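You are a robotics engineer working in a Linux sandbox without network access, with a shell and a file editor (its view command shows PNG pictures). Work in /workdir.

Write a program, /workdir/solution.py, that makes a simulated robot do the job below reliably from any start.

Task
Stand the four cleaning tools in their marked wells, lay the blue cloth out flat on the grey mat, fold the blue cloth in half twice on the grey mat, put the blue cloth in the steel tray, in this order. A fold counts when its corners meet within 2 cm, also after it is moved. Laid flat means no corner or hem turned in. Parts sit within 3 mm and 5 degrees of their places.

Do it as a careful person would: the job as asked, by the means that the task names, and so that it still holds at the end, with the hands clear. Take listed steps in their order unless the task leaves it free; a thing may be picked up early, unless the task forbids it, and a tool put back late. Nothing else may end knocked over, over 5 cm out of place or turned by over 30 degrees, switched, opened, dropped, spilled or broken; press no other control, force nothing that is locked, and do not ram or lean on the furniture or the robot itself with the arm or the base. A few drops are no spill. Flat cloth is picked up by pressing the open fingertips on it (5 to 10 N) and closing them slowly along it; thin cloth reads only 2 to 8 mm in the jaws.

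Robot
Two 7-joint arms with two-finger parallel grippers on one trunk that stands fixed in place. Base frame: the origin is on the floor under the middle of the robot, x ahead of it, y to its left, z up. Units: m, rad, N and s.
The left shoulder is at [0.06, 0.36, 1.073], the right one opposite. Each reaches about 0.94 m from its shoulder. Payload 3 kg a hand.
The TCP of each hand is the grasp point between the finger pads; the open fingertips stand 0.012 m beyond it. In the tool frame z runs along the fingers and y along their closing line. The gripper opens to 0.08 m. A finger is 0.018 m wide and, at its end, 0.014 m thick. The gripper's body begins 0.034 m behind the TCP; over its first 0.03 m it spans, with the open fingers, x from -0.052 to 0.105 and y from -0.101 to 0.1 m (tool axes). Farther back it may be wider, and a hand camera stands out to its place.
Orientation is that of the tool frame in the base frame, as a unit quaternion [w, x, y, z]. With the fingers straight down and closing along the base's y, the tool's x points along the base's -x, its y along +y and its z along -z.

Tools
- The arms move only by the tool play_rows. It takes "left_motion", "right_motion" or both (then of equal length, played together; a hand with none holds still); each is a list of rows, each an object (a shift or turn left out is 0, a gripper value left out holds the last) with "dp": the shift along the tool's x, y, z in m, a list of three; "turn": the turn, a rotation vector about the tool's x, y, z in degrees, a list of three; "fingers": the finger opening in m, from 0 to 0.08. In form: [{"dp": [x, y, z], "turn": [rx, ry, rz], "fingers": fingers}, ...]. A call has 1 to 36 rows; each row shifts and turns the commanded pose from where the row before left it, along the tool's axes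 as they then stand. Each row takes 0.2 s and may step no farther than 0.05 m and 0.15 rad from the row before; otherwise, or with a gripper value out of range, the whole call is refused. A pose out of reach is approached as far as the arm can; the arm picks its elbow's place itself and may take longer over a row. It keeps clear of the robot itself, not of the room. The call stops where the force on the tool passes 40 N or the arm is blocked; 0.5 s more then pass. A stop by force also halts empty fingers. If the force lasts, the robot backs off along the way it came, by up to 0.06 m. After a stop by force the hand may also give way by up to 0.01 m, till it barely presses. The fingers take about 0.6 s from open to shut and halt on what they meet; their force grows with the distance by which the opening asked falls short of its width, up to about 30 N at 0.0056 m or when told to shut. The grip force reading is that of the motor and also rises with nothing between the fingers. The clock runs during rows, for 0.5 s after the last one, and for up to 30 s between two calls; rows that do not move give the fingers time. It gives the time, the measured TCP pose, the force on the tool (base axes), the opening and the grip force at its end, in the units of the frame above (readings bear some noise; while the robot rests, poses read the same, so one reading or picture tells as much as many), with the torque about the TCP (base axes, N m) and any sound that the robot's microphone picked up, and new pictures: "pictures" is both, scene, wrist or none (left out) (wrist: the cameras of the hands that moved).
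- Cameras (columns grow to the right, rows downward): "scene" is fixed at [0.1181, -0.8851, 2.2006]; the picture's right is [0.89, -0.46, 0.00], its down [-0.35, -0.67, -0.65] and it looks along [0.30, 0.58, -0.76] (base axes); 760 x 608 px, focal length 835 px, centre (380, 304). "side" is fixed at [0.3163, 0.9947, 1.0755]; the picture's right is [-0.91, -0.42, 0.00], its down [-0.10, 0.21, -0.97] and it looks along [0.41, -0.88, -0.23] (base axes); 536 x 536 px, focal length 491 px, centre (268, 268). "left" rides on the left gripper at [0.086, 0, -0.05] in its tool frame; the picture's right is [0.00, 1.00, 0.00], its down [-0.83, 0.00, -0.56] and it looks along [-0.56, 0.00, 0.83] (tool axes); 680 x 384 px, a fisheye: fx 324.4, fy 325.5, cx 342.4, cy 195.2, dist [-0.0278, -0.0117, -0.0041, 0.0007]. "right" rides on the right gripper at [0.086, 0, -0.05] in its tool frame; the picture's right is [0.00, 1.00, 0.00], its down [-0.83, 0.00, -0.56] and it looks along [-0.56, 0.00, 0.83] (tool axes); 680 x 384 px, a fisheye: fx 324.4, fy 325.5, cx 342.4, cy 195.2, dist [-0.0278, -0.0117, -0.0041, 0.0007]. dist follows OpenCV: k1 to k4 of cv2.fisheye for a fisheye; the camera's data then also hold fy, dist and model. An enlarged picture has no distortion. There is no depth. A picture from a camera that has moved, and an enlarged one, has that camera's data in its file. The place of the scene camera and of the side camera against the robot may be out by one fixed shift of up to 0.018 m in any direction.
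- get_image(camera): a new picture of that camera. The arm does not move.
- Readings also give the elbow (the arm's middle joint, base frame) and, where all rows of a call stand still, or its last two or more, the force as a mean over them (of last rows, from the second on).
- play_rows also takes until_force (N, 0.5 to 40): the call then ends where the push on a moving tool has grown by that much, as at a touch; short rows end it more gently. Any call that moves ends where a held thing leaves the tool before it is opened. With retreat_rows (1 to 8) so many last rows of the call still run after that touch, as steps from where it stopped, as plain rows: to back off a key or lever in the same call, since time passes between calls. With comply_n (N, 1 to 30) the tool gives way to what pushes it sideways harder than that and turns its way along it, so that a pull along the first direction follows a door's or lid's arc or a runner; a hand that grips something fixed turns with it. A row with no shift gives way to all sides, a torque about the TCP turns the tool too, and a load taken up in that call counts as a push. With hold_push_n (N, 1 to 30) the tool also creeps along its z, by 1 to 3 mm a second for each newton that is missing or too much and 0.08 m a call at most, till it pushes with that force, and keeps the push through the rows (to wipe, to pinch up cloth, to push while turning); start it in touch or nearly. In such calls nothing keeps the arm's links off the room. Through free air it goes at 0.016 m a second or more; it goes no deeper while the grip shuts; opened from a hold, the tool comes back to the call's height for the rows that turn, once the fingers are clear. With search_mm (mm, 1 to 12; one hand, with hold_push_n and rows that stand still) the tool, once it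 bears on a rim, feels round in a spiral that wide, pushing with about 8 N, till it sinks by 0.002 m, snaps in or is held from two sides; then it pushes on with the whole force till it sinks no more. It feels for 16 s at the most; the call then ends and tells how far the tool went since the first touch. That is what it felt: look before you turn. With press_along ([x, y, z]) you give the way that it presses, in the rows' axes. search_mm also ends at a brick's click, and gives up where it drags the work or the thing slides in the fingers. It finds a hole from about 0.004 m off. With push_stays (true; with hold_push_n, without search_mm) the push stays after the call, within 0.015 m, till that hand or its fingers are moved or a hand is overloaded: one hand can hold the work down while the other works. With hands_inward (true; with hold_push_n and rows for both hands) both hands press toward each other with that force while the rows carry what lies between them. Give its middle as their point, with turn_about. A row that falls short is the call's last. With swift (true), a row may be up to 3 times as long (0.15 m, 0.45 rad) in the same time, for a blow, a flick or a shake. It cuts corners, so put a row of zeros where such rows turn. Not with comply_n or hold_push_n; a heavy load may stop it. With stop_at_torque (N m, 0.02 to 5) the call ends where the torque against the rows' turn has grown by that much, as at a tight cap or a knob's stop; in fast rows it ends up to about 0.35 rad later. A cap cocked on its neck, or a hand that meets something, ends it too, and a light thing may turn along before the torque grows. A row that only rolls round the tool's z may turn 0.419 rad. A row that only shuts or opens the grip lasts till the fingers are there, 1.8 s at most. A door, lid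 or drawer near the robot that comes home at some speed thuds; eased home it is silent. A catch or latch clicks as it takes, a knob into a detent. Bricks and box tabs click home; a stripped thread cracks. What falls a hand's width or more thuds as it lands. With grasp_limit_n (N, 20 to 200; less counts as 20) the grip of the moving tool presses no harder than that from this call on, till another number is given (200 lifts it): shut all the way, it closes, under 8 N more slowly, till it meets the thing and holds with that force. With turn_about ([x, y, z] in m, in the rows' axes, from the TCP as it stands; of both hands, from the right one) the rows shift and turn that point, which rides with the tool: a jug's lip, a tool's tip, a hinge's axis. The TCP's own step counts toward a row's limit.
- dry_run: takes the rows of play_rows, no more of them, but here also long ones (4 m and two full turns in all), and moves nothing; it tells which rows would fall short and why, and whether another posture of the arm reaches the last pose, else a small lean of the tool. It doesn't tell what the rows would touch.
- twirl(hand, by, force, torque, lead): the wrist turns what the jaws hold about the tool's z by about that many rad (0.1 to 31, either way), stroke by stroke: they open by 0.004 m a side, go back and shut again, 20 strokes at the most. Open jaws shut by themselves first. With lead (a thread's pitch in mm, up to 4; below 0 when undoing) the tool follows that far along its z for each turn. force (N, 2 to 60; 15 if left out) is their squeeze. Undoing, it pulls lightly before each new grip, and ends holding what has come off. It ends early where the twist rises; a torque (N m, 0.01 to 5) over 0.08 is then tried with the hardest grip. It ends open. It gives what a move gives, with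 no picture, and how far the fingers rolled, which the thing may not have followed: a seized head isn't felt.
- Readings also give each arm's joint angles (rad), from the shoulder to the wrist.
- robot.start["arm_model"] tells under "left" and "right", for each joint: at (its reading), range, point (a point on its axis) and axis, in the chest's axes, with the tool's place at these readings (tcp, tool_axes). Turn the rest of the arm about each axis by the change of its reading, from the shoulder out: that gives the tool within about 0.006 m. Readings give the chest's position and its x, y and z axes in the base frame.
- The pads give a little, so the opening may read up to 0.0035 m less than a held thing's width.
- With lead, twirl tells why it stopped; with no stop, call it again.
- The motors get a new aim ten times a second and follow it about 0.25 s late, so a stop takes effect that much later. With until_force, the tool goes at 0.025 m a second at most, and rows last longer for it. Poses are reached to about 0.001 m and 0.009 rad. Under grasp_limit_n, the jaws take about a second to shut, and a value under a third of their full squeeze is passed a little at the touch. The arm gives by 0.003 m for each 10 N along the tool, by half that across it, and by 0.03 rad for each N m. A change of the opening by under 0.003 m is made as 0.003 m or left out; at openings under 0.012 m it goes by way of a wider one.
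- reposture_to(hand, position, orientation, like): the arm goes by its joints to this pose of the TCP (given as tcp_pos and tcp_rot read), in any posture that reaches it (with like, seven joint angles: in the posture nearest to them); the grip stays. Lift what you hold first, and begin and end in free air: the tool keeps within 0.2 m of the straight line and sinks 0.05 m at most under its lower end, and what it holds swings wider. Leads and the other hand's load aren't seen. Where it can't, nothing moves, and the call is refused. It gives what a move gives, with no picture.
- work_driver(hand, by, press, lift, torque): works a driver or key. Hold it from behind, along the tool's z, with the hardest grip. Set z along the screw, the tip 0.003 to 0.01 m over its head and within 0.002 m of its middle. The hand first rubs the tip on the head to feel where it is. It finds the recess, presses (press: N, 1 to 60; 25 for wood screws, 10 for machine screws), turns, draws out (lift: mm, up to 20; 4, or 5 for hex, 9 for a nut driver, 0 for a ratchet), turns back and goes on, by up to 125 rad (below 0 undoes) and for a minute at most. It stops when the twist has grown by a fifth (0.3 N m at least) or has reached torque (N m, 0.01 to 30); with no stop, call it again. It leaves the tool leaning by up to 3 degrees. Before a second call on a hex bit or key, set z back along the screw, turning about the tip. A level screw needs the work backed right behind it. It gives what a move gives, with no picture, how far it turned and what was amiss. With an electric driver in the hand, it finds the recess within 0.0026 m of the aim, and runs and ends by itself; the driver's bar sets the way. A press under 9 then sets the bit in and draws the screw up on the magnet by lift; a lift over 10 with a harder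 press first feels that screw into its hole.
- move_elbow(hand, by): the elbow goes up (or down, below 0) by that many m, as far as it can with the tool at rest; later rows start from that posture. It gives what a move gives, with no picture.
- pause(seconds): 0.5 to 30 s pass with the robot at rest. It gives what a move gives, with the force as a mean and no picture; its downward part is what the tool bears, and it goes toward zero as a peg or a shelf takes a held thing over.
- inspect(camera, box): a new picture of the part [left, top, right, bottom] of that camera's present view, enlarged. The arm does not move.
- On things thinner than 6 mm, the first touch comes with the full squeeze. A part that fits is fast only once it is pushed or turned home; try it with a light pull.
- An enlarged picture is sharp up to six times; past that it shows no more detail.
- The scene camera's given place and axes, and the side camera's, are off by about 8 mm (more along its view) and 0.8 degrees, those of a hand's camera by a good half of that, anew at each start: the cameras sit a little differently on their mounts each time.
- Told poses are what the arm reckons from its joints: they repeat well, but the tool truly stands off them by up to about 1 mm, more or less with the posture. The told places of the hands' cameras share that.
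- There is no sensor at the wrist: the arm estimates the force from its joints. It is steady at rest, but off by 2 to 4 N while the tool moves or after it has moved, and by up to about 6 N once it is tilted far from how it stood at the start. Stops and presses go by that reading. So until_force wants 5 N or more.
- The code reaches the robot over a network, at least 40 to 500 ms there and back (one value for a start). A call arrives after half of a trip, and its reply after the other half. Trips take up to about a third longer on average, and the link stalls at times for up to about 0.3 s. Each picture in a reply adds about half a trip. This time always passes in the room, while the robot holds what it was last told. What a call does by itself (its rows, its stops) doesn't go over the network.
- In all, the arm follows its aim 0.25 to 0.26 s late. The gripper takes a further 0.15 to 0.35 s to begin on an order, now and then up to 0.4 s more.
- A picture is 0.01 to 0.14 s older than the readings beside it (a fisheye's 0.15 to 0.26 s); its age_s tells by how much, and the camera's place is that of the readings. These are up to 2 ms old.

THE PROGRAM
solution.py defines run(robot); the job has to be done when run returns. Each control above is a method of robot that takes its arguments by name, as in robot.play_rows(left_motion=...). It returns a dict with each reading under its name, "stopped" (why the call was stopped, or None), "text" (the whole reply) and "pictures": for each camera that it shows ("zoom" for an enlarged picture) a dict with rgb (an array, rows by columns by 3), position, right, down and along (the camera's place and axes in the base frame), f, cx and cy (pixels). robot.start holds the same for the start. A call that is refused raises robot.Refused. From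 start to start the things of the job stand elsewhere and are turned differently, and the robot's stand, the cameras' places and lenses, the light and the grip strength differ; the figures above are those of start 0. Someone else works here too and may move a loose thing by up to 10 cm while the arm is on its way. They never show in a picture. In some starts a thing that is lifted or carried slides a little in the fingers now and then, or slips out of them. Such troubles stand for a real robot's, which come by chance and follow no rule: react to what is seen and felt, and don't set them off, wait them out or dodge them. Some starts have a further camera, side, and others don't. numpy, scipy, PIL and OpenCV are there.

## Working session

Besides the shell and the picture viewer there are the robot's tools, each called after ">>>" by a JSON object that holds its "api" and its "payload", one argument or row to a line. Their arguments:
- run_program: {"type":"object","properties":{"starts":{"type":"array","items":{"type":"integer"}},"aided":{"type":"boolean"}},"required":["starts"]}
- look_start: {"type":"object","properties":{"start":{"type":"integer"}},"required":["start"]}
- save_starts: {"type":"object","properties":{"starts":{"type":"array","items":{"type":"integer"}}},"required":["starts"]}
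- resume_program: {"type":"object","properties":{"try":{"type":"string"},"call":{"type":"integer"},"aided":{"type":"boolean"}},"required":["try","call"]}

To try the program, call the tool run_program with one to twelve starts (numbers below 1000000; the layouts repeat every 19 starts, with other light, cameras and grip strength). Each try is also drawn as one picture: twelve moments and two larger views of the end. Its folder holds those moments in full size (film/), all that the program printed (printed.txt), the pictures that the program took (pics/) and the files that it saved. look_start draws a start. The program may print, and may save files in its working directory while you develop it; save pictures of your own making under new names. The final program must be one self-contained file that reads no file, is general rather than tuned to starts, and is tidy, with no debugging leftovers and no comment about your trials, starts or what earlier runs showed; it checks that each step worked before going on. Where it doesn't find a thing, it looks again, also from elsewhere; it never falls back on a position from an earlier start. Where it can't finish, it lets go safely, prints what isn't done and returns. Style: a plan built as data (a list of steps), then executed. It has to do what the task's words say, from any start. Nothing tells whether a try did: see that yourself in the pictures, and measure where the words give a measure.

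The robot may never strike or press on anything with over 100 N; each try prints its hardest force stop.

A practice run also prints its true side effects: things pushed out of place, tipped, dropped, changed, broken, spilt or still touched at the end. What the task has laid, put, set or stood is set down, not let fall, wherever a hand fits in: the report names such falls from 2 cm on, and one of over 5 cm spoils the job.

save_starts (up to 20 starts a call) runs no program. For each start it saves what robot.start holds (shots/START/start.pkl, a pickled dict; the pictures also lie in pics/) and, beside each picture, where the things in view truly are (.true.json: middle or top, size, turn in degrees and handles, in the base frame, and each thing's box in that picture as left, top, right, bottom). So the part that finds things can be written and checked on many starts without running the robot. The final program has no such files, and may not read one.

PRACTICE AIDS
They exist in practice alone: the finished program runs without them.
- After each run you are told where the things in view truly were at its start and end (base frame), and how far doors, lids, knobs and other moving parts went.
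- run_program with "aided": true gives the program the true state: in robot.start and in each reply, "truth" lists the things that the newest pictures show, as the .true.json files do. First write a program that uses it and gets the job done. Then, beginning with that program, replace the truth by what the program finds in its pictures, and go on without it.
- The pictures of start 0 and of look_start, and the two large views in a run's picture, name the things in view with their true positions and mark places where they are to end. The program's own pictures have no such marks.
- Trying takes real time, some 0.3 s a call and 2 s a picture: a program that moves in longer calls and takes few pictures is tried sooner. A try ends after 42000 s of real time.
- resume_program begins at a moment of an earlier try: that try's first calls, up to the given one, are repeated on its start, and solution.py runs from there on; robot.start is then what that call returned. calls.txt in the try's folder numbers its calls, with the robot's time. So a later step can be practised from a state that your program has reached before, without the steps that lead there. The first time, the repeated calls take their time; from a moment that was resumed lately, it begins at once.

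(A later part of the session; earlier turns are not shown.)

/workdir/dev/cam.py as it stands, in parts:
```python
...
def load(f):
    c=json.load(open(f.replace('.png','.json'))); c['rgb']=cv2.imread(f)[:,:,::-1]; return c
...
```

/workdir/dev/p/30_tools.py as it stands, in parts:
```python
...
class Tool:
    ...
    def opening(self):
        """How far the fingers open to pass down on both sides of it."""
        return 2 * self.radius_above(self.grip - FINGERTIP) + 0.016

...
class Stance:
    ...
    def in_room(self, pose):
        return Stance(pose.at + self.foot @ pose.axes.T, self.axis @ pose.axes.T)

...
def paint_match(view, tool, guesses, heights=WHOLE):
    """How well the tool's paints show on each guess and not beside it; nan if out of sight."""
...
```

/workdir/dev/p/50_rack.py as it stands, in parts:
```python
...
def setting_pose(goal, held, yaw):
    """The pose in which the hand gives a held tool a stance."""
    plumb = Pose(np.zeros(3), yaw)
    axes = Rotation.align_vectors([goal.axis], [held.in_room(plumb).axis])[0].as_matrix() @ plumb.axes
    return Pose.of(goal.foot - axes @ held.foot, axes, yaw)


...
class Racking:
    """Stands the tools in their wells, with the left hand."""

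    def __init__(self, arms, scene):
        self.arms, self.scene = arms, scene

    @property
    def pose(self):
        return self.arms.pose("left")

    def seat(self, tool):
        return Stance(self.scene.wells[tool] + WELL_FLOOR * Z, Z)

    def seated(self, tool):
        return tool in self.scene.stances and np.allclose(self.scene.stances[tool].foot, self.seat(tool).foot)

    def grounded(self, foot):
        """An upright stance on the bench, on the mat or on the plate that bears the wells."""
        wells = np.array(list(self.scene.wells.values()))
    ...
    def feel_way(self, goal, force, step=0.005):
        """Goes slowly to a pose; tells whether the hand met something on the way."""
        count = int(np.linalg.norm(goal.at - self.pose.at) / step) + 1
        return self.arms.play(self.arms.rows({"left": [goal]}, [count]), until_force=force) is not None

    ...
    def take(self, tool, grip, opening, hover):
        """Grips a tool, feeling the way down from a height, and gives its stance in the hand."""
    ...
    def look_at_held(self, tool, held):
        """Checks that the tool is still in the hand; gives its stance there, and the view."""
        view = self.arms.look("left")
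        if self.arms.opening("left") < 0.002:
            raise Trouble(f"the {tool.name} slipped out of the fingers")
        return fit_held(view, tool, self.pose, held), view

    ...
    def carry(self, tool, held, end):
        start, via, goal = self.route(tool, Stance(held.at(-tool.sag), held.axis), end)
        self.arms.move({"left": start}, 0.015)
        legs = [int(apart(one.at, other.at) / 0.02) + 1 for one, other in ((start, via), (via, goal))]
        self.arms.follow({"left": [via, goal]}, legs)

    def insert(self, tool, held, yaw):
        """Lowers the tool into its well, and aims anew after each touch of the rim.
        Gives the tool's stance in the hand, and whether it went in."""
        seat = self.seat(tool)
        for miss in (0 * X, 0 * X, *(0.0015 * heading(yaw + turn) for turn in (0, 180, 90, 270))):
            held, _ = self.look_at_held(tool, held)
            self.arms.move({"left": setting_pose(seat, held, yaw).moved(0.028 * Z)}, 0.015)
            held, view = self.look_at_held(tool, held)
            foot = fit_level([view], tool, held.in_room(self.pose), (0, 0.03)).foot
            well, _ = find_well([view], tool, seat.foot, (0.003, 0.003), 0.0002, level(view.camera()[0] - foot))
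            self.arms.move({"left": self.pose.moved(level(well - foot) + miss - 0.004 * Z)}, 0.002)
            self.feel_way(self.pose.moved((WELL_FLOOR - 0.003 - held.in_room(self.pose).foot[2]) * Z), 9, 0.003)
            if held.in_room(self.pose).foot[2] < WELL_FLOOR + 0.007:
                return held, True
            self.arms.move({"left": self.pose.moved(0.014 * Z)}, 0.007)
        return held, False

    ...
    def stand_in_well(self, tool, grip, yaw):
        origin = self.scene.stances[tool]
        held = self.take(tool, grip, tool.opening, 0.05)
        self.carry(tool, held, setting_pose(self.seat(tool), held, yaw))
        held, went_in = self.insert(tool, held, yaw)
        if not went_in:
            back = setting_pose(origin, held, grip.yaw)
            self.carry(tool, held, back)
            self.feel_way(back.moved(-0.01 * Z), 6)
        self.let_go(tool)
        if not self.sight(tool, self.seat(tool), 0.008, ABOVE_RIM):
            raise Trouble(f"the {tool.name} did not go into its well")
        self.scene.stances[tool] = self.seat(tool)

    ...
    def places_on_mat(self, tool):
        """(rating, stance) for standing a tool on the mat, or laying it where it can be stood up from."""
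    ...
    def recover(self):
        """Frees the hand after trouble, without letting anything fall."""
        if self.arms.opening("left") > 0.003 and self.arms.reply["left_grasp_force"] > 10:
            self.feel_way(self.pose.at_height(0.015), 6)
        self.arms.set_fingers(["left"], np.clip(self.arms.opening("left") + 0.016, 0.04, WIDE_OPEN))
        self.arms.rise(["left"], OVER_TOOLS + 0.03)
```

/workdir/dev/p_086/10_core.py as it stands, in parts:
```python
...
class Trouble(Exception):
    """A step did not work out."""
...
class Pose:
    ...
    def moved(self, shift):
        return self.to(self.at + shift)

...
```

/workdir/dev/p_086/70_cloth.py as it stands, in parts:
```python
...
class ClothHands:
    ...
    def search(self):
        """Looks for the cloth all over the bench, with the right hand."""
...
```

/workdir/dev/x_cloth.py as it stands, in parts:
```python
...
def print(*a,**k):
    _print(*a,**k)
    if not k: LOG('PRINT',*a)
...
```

```bash
cd /workdir && python3 - <<'E'
import re,glob,numpy as np,collections
P=collections.defaultdict(list)
for f in sorted(glob.glob('runs/089_*/log.txt')):
    for l in open(f):
        m=re.search(r'HELD (\w+ \w+) V(\d+) open (\S+) change (\[.*?\]) paint \[(.*?)\] mid (\[.*?\]) true (\[.*?\]) (\S+)',l)
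        if not m: continue
        p=[float(x) for x in m[5].split()]; c=eval(m[4]); d=np.subtract(eval(m[6]),eval(m[7])); P[m[1]].append(p)
        if any(c) or min(p)<.7 or abs(d).max()>3.5: print(f[9:-8],m[1],m[2],m[3],c,p,d.round(1),m[8])
for k,v in P.items(): print(k,len(v),np.percentile(v,[0,10,50],axis=0).round(2).T.tolist())
E
grep -h carried runs/089_*/log.txt | awk '{d=$6-$7; if (d>0.0008||d<-0.0008) print}'; cut -c1-230 runs/089_start163/log.txt | sed -n '/take (dust/,$p' | head -40
```

```text
start1000 dust blower 75 0.0084 [3.1, 0.0, -1.4] [1.05, 1.05] [ 1.  -0.5  0. ] 3
start163 dust blower 64 0.0101 [10.4, 0.0, 0.0] [0.05, 0.05] [273.  -59.5  38.2] 0
start163 dust blower 66 0.0101 [6.6, 0.0, 6.1] [0.05, 0.05] [275.1 -60.1  27.2] 0
start2001 swab tube 47 0.0238 [0.0, 0.0, 0.0] [0.87, 0.69] [1.7 0.9 0.5] 1
start2001 lens brush 70 0.0141 [-0.9, 0.0, 12.5] [1.03, 1.03] [ 0.5  1.3 -0.7] 0
start206 dropper bottle 30 0.017 [-0.4, 0.0, 1.7] [1.05, 1.05] [ 0.8  1.  -0.1] 1
start206 dust blower 81 0.0071 [-1.5, 0.0, 4.6] [1.03, 1.04] [ 0.9 -0.1 -0.5] 0
start208 lens brush 64 0.0147 [0.7, 0.0, 3.0] [1.04, 1.04] [ 1.3  0.  -1.1] 0
start212 dropper bottle 63 0.017 [-0.8, 0.0, -2.4] [1.02, 0.99] [0.  0.4 1.9] 1
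start212 dust blower 138 0.0077 [-2.9, 0.0, 0.3] [0.92, 0.98] [ 0.4 -0.4 -1.7] 1
start75 swab tube 65 0.0236 [0.0, 0.0, 0.0] [0.71, 0.61] [-2.   0.7  0.1] 0
start75 lens brush 80 0.0146 [0.7, 0.0, 2.2] [1.04, 1.04] [ 1.  -0.3 -1.4] 1
start84 lens brush 64 0.0144 [-0.5, 0.0, 3.8] [1.04, 1.04] [ 1.3 -0.1 -2.8] 0
swab tube 24 [[0.71, 0.84, 0.84], [0.61, 0.73, 0.9]]
dust blower 38 [[0.05, 0.8, 0.92], [0.05, 0.91, 0.98]]
lens brush 26 [[0.83, 1.03, 1.04], [0.91, 1.03, 1.04]]
dropper bottle 24 [[0.75, 0.89, 1.01], [0.77, 0.89, 1.0]]
[63 126s] carried dust blower 0.0077 0.0101 0.1
[80 140s] carried dust blower 0.0082 0.0071 35.3
[61 119s] take (dust blower, P([0.4992 0.4085 0.0925] y0 t[0. 0.]), 0.0268, 0.0500) -> S([0.     0.     0.0925] [ 0.  0. -1.])  | true [0.499, 0.409, 0.798] tilt 1
[63 126s] carried dust blower 0.0077 0.0101 0.1
[64 126s] HELD dust blower V64 open 0.0101 change [10.4, 0.0, 0.0] paint [0.05 0.05] mid [771.0, 344.5, 835.2] true [498.0, 404.0, 797.0] 0
[66 128s] HELD dust blower V66 open 0.0101 change [6.6, 0.0, 6.1] paint [0.05 0.05] mid [773.1, 343.9, 824.2] true [498.0, 404.0, 797.0] 0
[71 136s] let_go (dust blower) -> None  | true [0.498, 0.404, 0.797] tilt 0
[72 137s] PRINT Trouble: the dust blower did not go into its well
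[74 139s] ===== stand the four tools in their wells
[87 163s] take (dust blower, P([0.5    0.4046 0.0925] y0 t[0. 0.]), 0.0268, 0.0500) -> S([0.     0.     0.0925] [ 0.  0. -1.])  | true [0.498, 0.404, 0.798] tilt 1
[89 169s] carried dust blower 0.0077 0.0077 43.7
[90 170s] HELD dust blower V90 open 0.0077 change [0.0, 0.0, 0.0] paint [0.92 0.97] mid [776.4, 345.1, 836.2] true [775.0, 345.0, 837.0] 1
[92 172s] HELD dust blower V92 open 0.0077 change [0.0, 0.0, 0.0] paint [0.92 0.98] mid [775.5, 344.0, 831.9] true [774.0, 344.0, 833.0] 2
[97 181s] let_go (dust blower) -> None  | true [0.775, 0.345, 0.803] tilt 0
[104 192s] take (lens brush, P([0.7217 0.4857 0.0725] y0 t[0. 0.]), 0.0320, 0.0500) -> S([0.     0.     0.0725] [ 0.  0. -1.])  | true [0.719, 0.485, 0.792] tilt 0
[106 196s] carried lens brush 0.0144 0.0144 44.5
[107 197s] HELD lens brush V107 open 0.0144 change [0.0, 0.0, 0.0] paint [1.04 1.04] mid [572.3, 345.8, 860.0] true [571.0, 345.0, 859.0] 0
[109 200s] HELD lens brush V109 open 0.0144 change [0.0, 0.0, 0.0] paint [1.04 1.04] mid [572.3, 344.5, 824.9] true [571.0, 344.0, 824.0] 0
[111 201s]    STOP stopped in row 9 (left hand): the force on the tool changed by as much as was asked; the commanded pose now li
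[114 208s] let_go (lens brush) -> None  | true [0.572, 0.345, 0.798] tilt 0
[115 209s] PRINT The job is done.
[115 209s] PRINT END gap 342.1
```

```bash
cd /workdir && grep -n "STOP\|TEXT" runs/089_start163/log.txt | cut -c1-250; sed -n 55,73p runs/089_start163/calls.txt | cut -c1-100| tr '\n' ';'; python3 - <<'E'
import pickle
V=pickle.load(open('/workdir/runs/089_start163/views.pkl','rb'))
print([(v['n'],v['opening']) for v in V if 50<v['n']<75])
E
ls runs/089_start163/pics | grep png | tr '\n' ' '
```

```text
12:[51 100s]    STOP stopped in row 10 (left hand): the force on the tool changed by as much as was asked; the commanded pose now l
14:[61 118s]    STOP stopped in row 1 (left hand): the force on the tool passed its limit at 40 N (the readings are from after the 
31:[111 201s]    STOP stopped in row 9 (left hand): the force on the tool changed by as much as was asked; the commanded pose now li
55 107.8 s play_rows;56 111.7 s play_rows;57 112.5 s play_rows;58 114.4 s play_rows;59 115.3 s play_rows;60 118.1 s play_rows;61 119.2 s play_rows;62 121.7 s play_rows;63 125.7 s play_rows;64 126.5 s play_rows;65 127.6 s play_rows;66 128.4 s play_rows;67 130.0 s play_rows;68 132.0 s play_rows;69 133.3 s play_rows;70 134.7 s play_rows;71 136.1 s play_rows;72 137.0 s play_rows;73 138.1 s play_rows;[(55, 0.0797), (57, 0.0797), (64, 0.0101), (66, 0.0101), (72, 0.0799)]
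000_left.png 000_right.png 000_scene.png 000_side.png 004_left.png 008_left.png 010_left.png 013_left.png 015_left.png 018_left.png 022_left.png 024_left.png 027_left.png 030_left.png 039_left.png 041_left.png 048_left.png 051_left.png 061_left.png 063_left.png 070_left.png 073_left.png 082_left.png 084_left.png 091_left.png 097_left.png 099_left.png 101_left.png 104_left.png 113_left.png 115_left.png 122_left.png 124_left.png 132_left.png 134_left.png 141_left.png 
```

```bash
cd /workdir && python3 - <<'E'
p='/workdir/dev/p/50_rack.py'; s=open(p).read()
s=s.replace('''    def seat(self, tool):''','''    @property
    def holding(self):
        return self.arms.opening("left") > 0.003 and self.arms.reply["left_grasp_force"] > 10

    def seat(self, tool):''',1)
s=s.replace('''        if self.arms.opening("left") < 0.002:
            raise Trouble(f"the {tool.name} slipped''','''        if not self.holding:
            raise Trouble(f"the {tool.name} slipped''')
s=s.replace('''        if self.arms.opening("left") > 0.003 and self.arms.reply["left_grasp_force"] > 10:
            self.feel_way''','''        if self.holding:
            self.feel_way''')
s=s.replace('''        """Lowers the tool into its well, and aims anew after each touch of the rim.
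        Gives the tool's stance in the hand, and whether it went in."""''','''        """Lowers the tool into its well, and aims anew after each touch of the rim; gives up
        if it hangs askew. Gives the tool's stance in the hand, and whether it went in."""''')
s=s.replace('''            held, _ = self.look_at_held(tool, held)
''','''            held, view = self.look_at_held(tool, held)
            if paint_match(view, tool, held.in_room(self.pose)[None], (0, 0.03))[0] < 0.4:
                break
''')
s=s.replace('''        origin = self.scene.stances[tool]
        held = self.take(tool, grip, tool.opening, 0.05)''','''        held = self.take(tool, grip, tool.opening, 0.05)''')
s=s.replace('''            back = setting_pose(origin, held, grip.yaw)
            self.carry(tool, held, back)
            self.feel_way(back.moved(-0.01 * Z), 6)
''','''            on_mat = setting_pose(max(self.places_on_mat(tool), key=itemgetter(0))[1], held, 0)
            self.carry(tool, held, on_mat)
            self.feel_way(on_mat.moved(-0.01 * Z), 6)
''')
open(p,'w').write(s)
E
python3 - <<'E'
import cv2,glob,numpy as np
ims=[]
for r in('088_start250','087_start239','088_start500004'):
    fs=sorted(glob.glob(f'/workdir/runs/{r}/pics/*_right.png'))
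    print(r,[f[-13:-10] for f in fs[-10:]])
    for f in (fs[-7],fs[-6],fs[-2],fs[-1]):
        i=cv2.imread(f); i=cv2.resize(i[40:300,200:480],None,fx=1.5,fy=1.5,interpolation=cv2.INTER_CUBIC); cv2.putText(i,r[9:]+' '+f[-13:-10],(5,15),0,0.5,(0,255,255)); ims.append(i)
cv2.imwrite('/workdir/dev/o.jpg',np.vstack([np.hstack(ims[i:i+4]) for i in range(0,12,4)]),[1,90])
E
```

```text
088_start250 ['179', '185', '194', '204', '207', '215', '218', '220', '222', '234']
087_start239 ['190', '196', '205', '215', '218', '226', '229', '231', '233', '245']
088_start500004 ['191', '193', '204', '206', '208', '217', '219', '221', '223', '236']
```

View /workdir/dev/o.jpg

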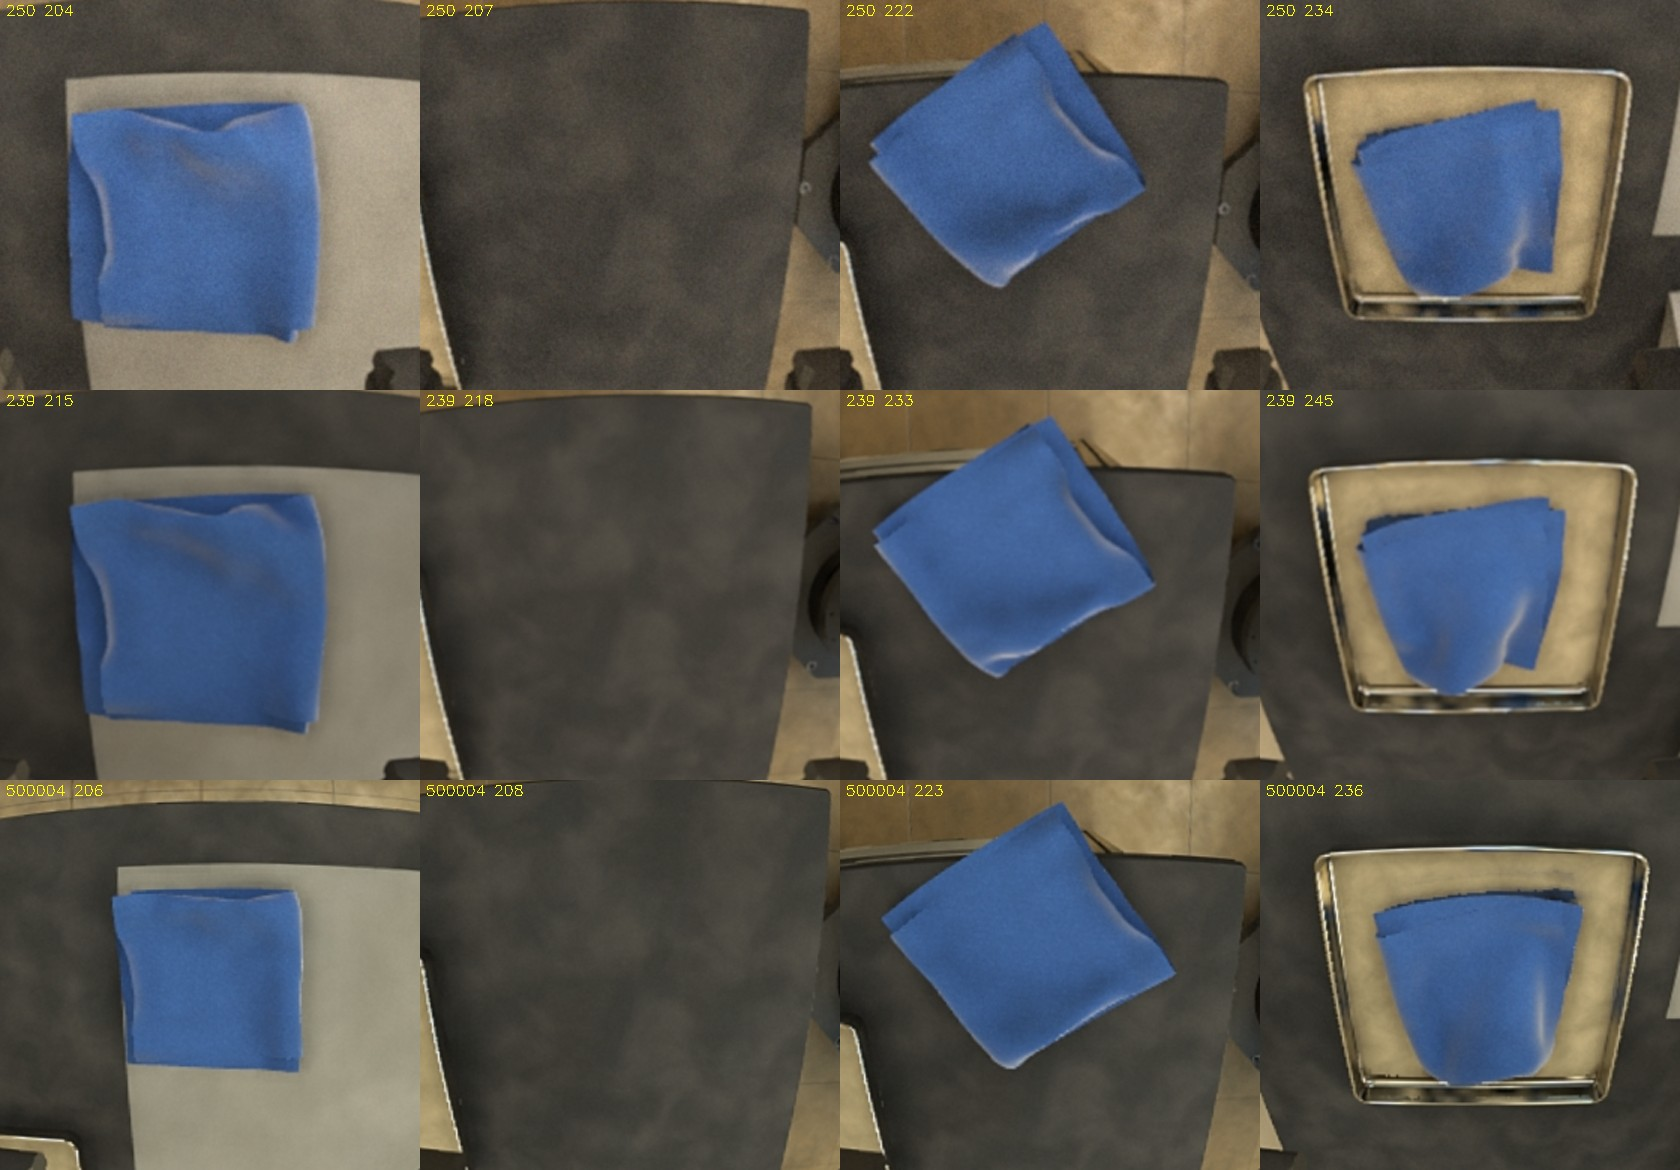

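```bash
cd /workdir && python3 - <<'E'
import cv2,glob,numpy as np
ims=[]
for r in('088_start250','087_start239','088_start500004','088_start247'):
    fs=sorted(glob.glob(f'/workdir/runs/{r}/pics/*_left.png')); fr=sorted(glob.glob(f'/workdir/runs/{r}/pics/*_right.png'))
    k=[i for i,f in enumerate(fr) if f[-13:-10]>=fs[-1][-13:-10]][0]
    print(r,[f[-12:-9] for f in fs[-4:]],[f[-13:-10] for f in fr[k-1:k+4]])
    for f,b in ((fs[-1],(20,330,170,580)),(fr[k+1],(20,330,130,540)),(fr[k+2],(40,300,180,524)),(fr[k+3],(40,300,180,524))):
        i=cv2.imread(f); i=cv2.resize(i[b[0]:b[1],b[2]:b[3]],(440,333),interpolation=cv2.INTER_CUBIC); cv2.putText(i,r[9:]+' '+f.split('/')[-1],(5,15),0,0.5,(0,255,255)); ims.append(i)
cv2.imwrite('/workdir/dev/o.jpg',np.vstack([np.hstack(ims[i:i+4]) for i in range(0,16,4)]),[1,90])
E
```

```text
088_start250 ['154', '163', '171', '179'] []
087_start239 ['167', '176', '182', '190'] []
088_start500004 ['153', '162', '168', '176'] []
088_start247 ['154', '163', '169', '177'] []
```

View /workdir/dev/o.jpg

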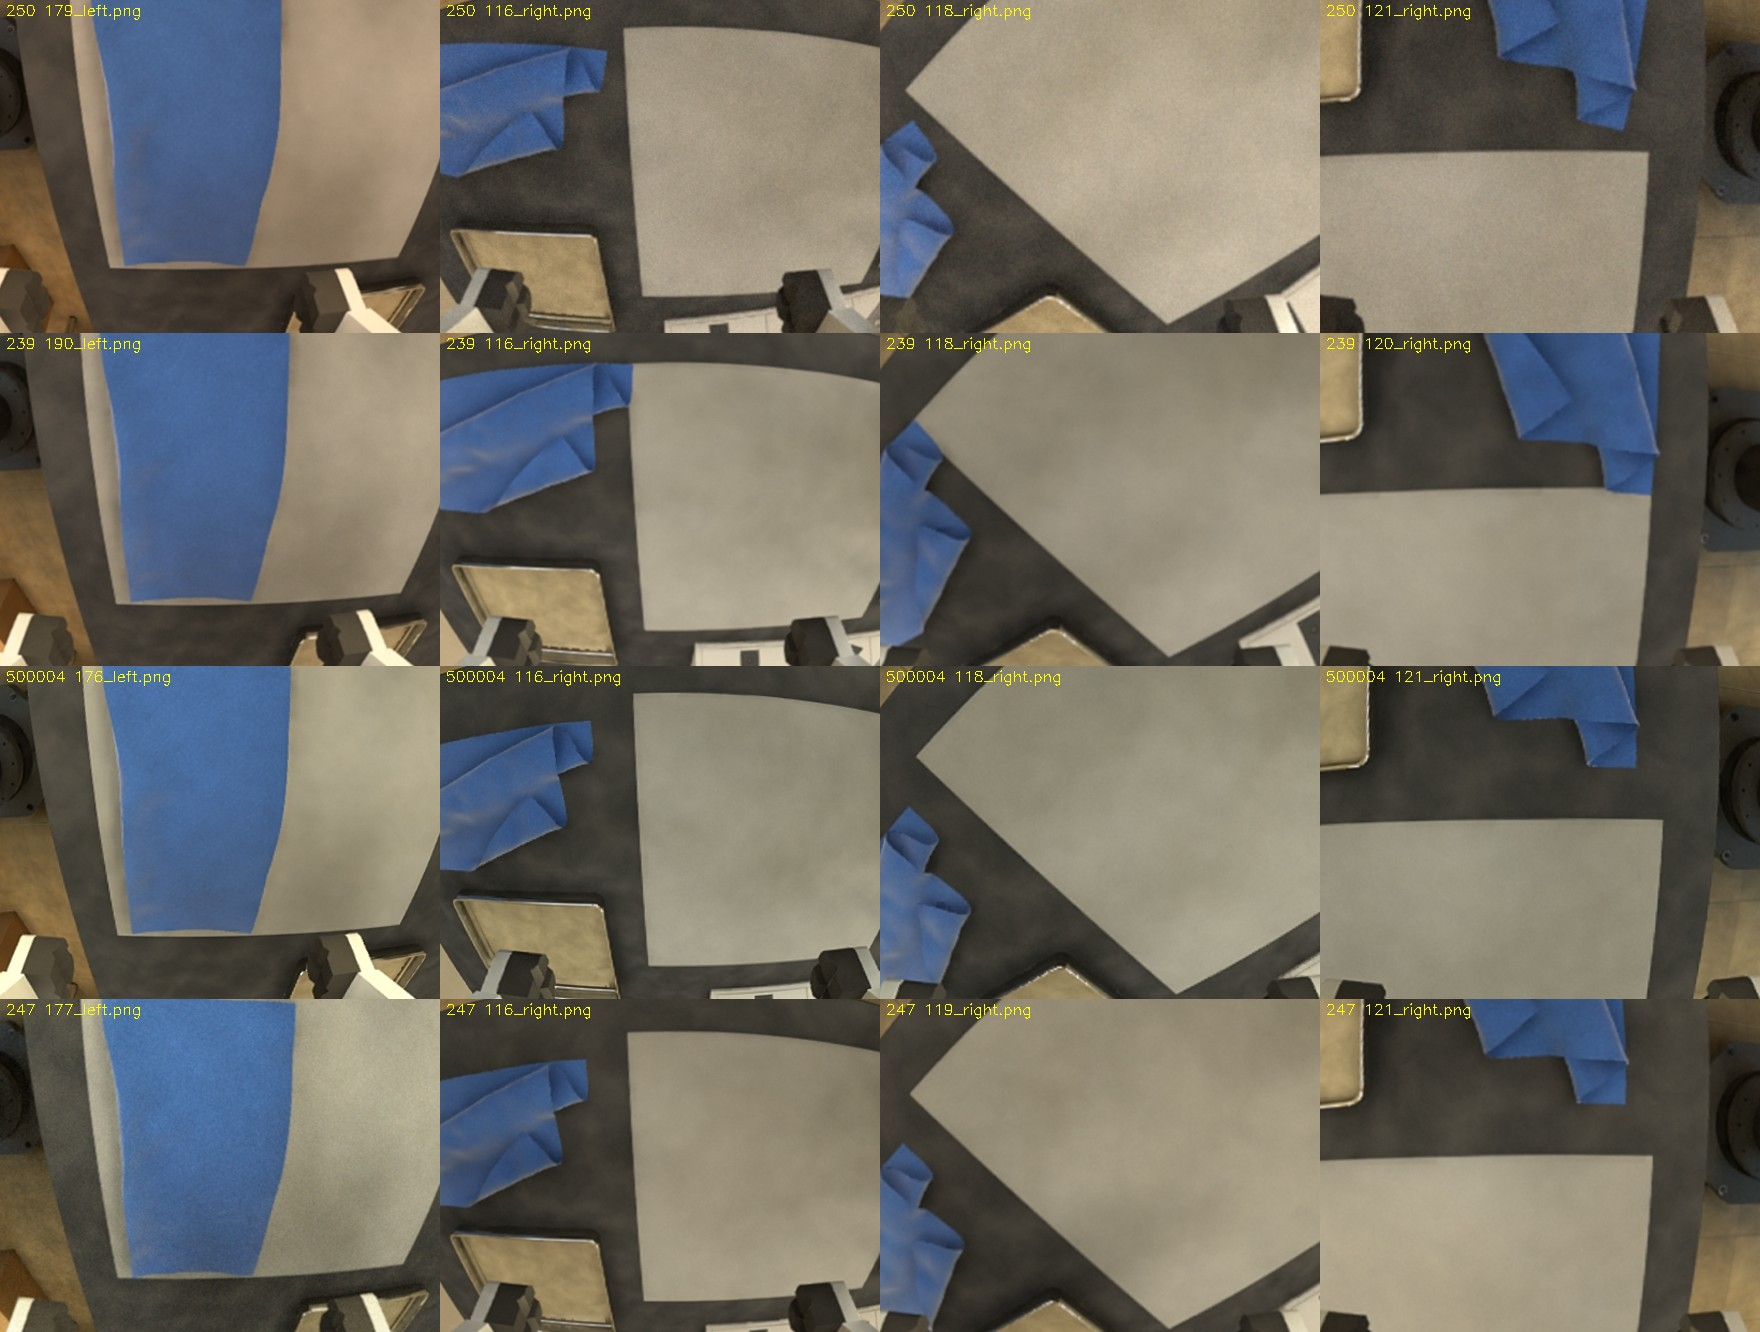

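```bash
cd /workdir; ls; ls dev dev/p; cat dev/build.sh; wc -l dev/p/*.py; diff -ru dev/p_086 dev/p
```

```text
dev
pics
runs
shots
solution.py
start0
dev:
S.pkl
base.py
base2.py
base3.py
base4.py
base5.py
base6.py
base7.py
base8.py
base9.py
brs.py
brs2.py
build.sh
cam.py
crop.py
dr.py
dr2.py
draw_off_mat.txt
edg.py
f2.py
f90.py
fh.py
fh2.py
final_076.py
final_085.py
final_086.py
fl.py
fn.py
gaps.py
l.sh
lay.py
lay2.py
lay3.py
lg.sh
m.py
m0.jpg
m1.jpg
m2.jpg
m3.jpg
marg.py
mk.sh
mkres.py
mont.py
n.py
o.jpg
o1.jpg
o2.jpg
off.py
p
p_035
p_039
p_040
p_052
p_063
p_074
p_085
p_086
pick.py
pin.sh
rimt.py
six.py
smoke.py
sumr.py
t1.py
t2.py
t3.py
t4.py
t5.py
t6.py
t7.py
t8.py
t9.py
top.py
tr.py
x_cloth.py
x_collect.py
x_k.py
x_kin.py
x_lay.py
x_log.py
x_pin.py
x_pinch.py
x_pk.py
x_prof.py
x_rel.py
x_res.py
x_tools.py
zb.py
zm.py
zz.py

dev/p:
10_core.py
20_mat.py
30_tools.py
40_survey.py
50_rack.py
60_cloth_sight.py
70_cloth.py
90_plan.py
#!/bin/bash
# build.sh [extra dev file]: concatenates dev/p/*.py (and the extra) into solution.py
cd /workdir; python3 - "$@" <<'PY'
import glob,sys,ast
s='\n\n'.join(open(f).read().rstrip('\n')+'\n' for f in sorted(glob.glob('dev/p/*.py'))+sys.argv[1:])
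ast.parse(s); open('solution.py','w').write(s); print(s.count('\n'),'lines')
PY
date
  308 dev/p/10_core.py
  109 dev/p/20_mat.py
  307 dev/p/30_tools.py
   62 dev/p/40_survey.py
  316 dev/p/50_rack.py
  111 dev/p/60_cloth_sight.py
  414 dev/p/70_cloth.py
   63 dev/p/90_plan.py
 1690 total
diff -ru dev/p_086/30_tools.py dev/p/30_tools.py
--- dev/p_086/30_tools.py	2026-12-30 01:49:11.995596852 +0000
+++ dev/p/30_tools.py	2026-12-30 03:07:19.588801103 +0000
@@ -38,6 +38,7 @@
     name: str
     grip: float         # the height at which the fingers take it
     bands: tuple
+    sag: float = 0      # how far it can slide down between the fingers and still hang by its top
 
     @property
     def length(self):
@@ -100,7 +101,7 @@
         (0.098, 0.012, 0.012, GREEN))),
     Tool("lens brush", 0.0725, (
         (0.064, 0.008, 0.008, YELLOW), (0.077, 0.0054, 0.0054, None), (0.092, 0.005, 0.0075, None),
-        (0.103, 0.0075, 0.004, None))),
+        (0.103, 0.0075, 0.004, None)), sag=0.03),
 )
 WELL_RIM = 0.024
 WELL_FLOOR = 0.006
@@ -221,9 +222,9 @@
 def fit_held(view, tool, pose, held):
     """The stance in the hand of a tool that may have slid or swung between the fingers.
     It is taken to be unchanged unless another stance fits clearly better."""
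-    height = -held.foot @ held.axis
+    height, slides = -held.foot @ held.axis, max(18, int(1000 * tool.sag) + 4)
     pivot, best, scores = held.foot + height * held.axis, np.zeros(3), []
-    for steps, counts in (((0.0005, 0.4, 0.0005), (2, 2, 3)), ((0.001, 0.7, 0.0007), (18, 20, 2)),
+    for steps, counts in (((0.0005, 0.4, 0.0005), (2, 2, 3)), ((0.001, 0.7, 0.0007), (slides, 20, 2)),
                           ((0.0003, 0.15, 0.0002), (4, 5, 4))):
         changes = best + steps * np.array(list(itertools.product(*(range(-n, n + 1) for n in counts))))
         slide, swing, aside = changes.T[..., None]
diff -ru dev/p_086/50_rack.py dev/p/50_rack.py
--- dev/p_086/50_rack.py	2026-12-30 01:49:11.995666912 +0000
+++ dev/p/50_rack.py	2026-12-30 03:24:53.864945257 +0000
@@ -52,6 +52,10 @@
     def pose(self):
         return self.arms.pose("left")
 
+    @property
+    def holding(self):
+        return self.arms.opening("left") > 0.003 and self.arms.reply["left_grasp_force"] > 10
+
     def seat(self, tool):
         return Stance(self.scene.wells[tool] + WELL_FLOOR * Z, Z)
 
@@ -162,7 +166,7 @@
     def look_at_held(self, tool, held):
         """Checks that the tool is still in the hand; gives its stance there, and the view."""
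         view = self.arms.look("left")
-        if self.arms.opening("left") < 0.002:
+        if not self.holding:
             raise Trouble(f"the {tool.name} slipped out of the fingers")
         return fit_held(view, tool, self.pose, held), view
 
@@ -187,17 +191,19 @@
         return [start, start.blend(goal, 0.5), goal]
 
     def carry(self, tool, held, end):
-        start, via, goal = self.route(tool, held, end)
+        start, via, goal = self.route(tool, Stance(held.at(-tool.sag), held.axis), end)
         self.arms.move({"left": start}, 0.015)
         legs = [int(apart(one.at, other.at) / 0.02) + 1 for one, other in ((start, via), (via, goal))]
         self.arms.follow({"left": [via, goal]}, legs)
 
     def insert(self, tool, held, yaw):
-        """Lowers the tool into its well, and aims anew after each touch of the rim.
-        Gives the tool's stance in the hand, and whether it went in."""
+        """Lowers the tool into its well, and aims anew after each touch of the rim; gives up
+        if it hangs askew. Gives the tool's stance in the hand, and whether it went in."""
         seat = self.seat(tool)
         for miss in (0 * X, 0 * X, *(0.0015 * heading(yaw + turn) for turn in (0, 180, 90, 270))):
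-            held, _ = self.look_at_held(tool, held)
+            held, view = self.look_at_held(tool, held)
+            if paint_match(view, tool, held.in_room(self.pose)[None], (0, 0.03))[0] < 0.4:
+                break
             self.arms.move({"left": setting_pose(seat, held, yaw).moved(0.028 * Z)}, 0.015)
             held, view = self.look_at_held(tool, held)
             foot = fit_level([view], tool, held.in_room(self.pose), (0, 0.03)).foot
@@ -215,14 +221,13 @@
         self.arms.set_fingers(["left"], WIDE_OPEN)
 
     def stand_in_well(self, tool, grip, yaw):
-        origin = self.scene.stances[tool]
         held = self.take(tool, grip, tool.opening, 0.05)
         self.carry(tool, held, setting_pose(self.seat(tool), held, yaw))
         held, went_in = self.insert(tool, held, yaw)
         if not went_in:
-            back = setting_pose(origin, held, grip.yaw)
-            self.carry(tool, held, back)
-            self.feel_way(back.moved(-0.01 * Z), 6)
+            on_mat = setting_pose(max(self.places_on_mat(tool), key=itemgetter(0))[1], held, 0)
+            self.carry(tool, held, on_mat)
+            self.feel_way(on_mat.moved(-0.01 * Z), 6)
         self.let_go(tool)
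         if not self.sight(tool, self.seat(tool), 0.008, ABOVE_RIM):
             raise Trouble(f"the {tool.name} did not go into its well")
@@ -305,7 +310,7 @@
 
     def recover(self):
         """Frees the hand after trouble, without letting anything fall."""
-        if self.arms.opening("left") > 0.003 and self.arms.reply["left_grasp_force"] > 10:
+        if self.holding:
             self.feel_way(self.pose.at_height(0.015), 6)
         self.arms.set_fingers(["left"], np.clip(self.arms.opening("left") + 0.016, 0.04, WIDE_OPEN))
         self.arms.rise(["left"], OVER_TOOLS + 0.03)
```

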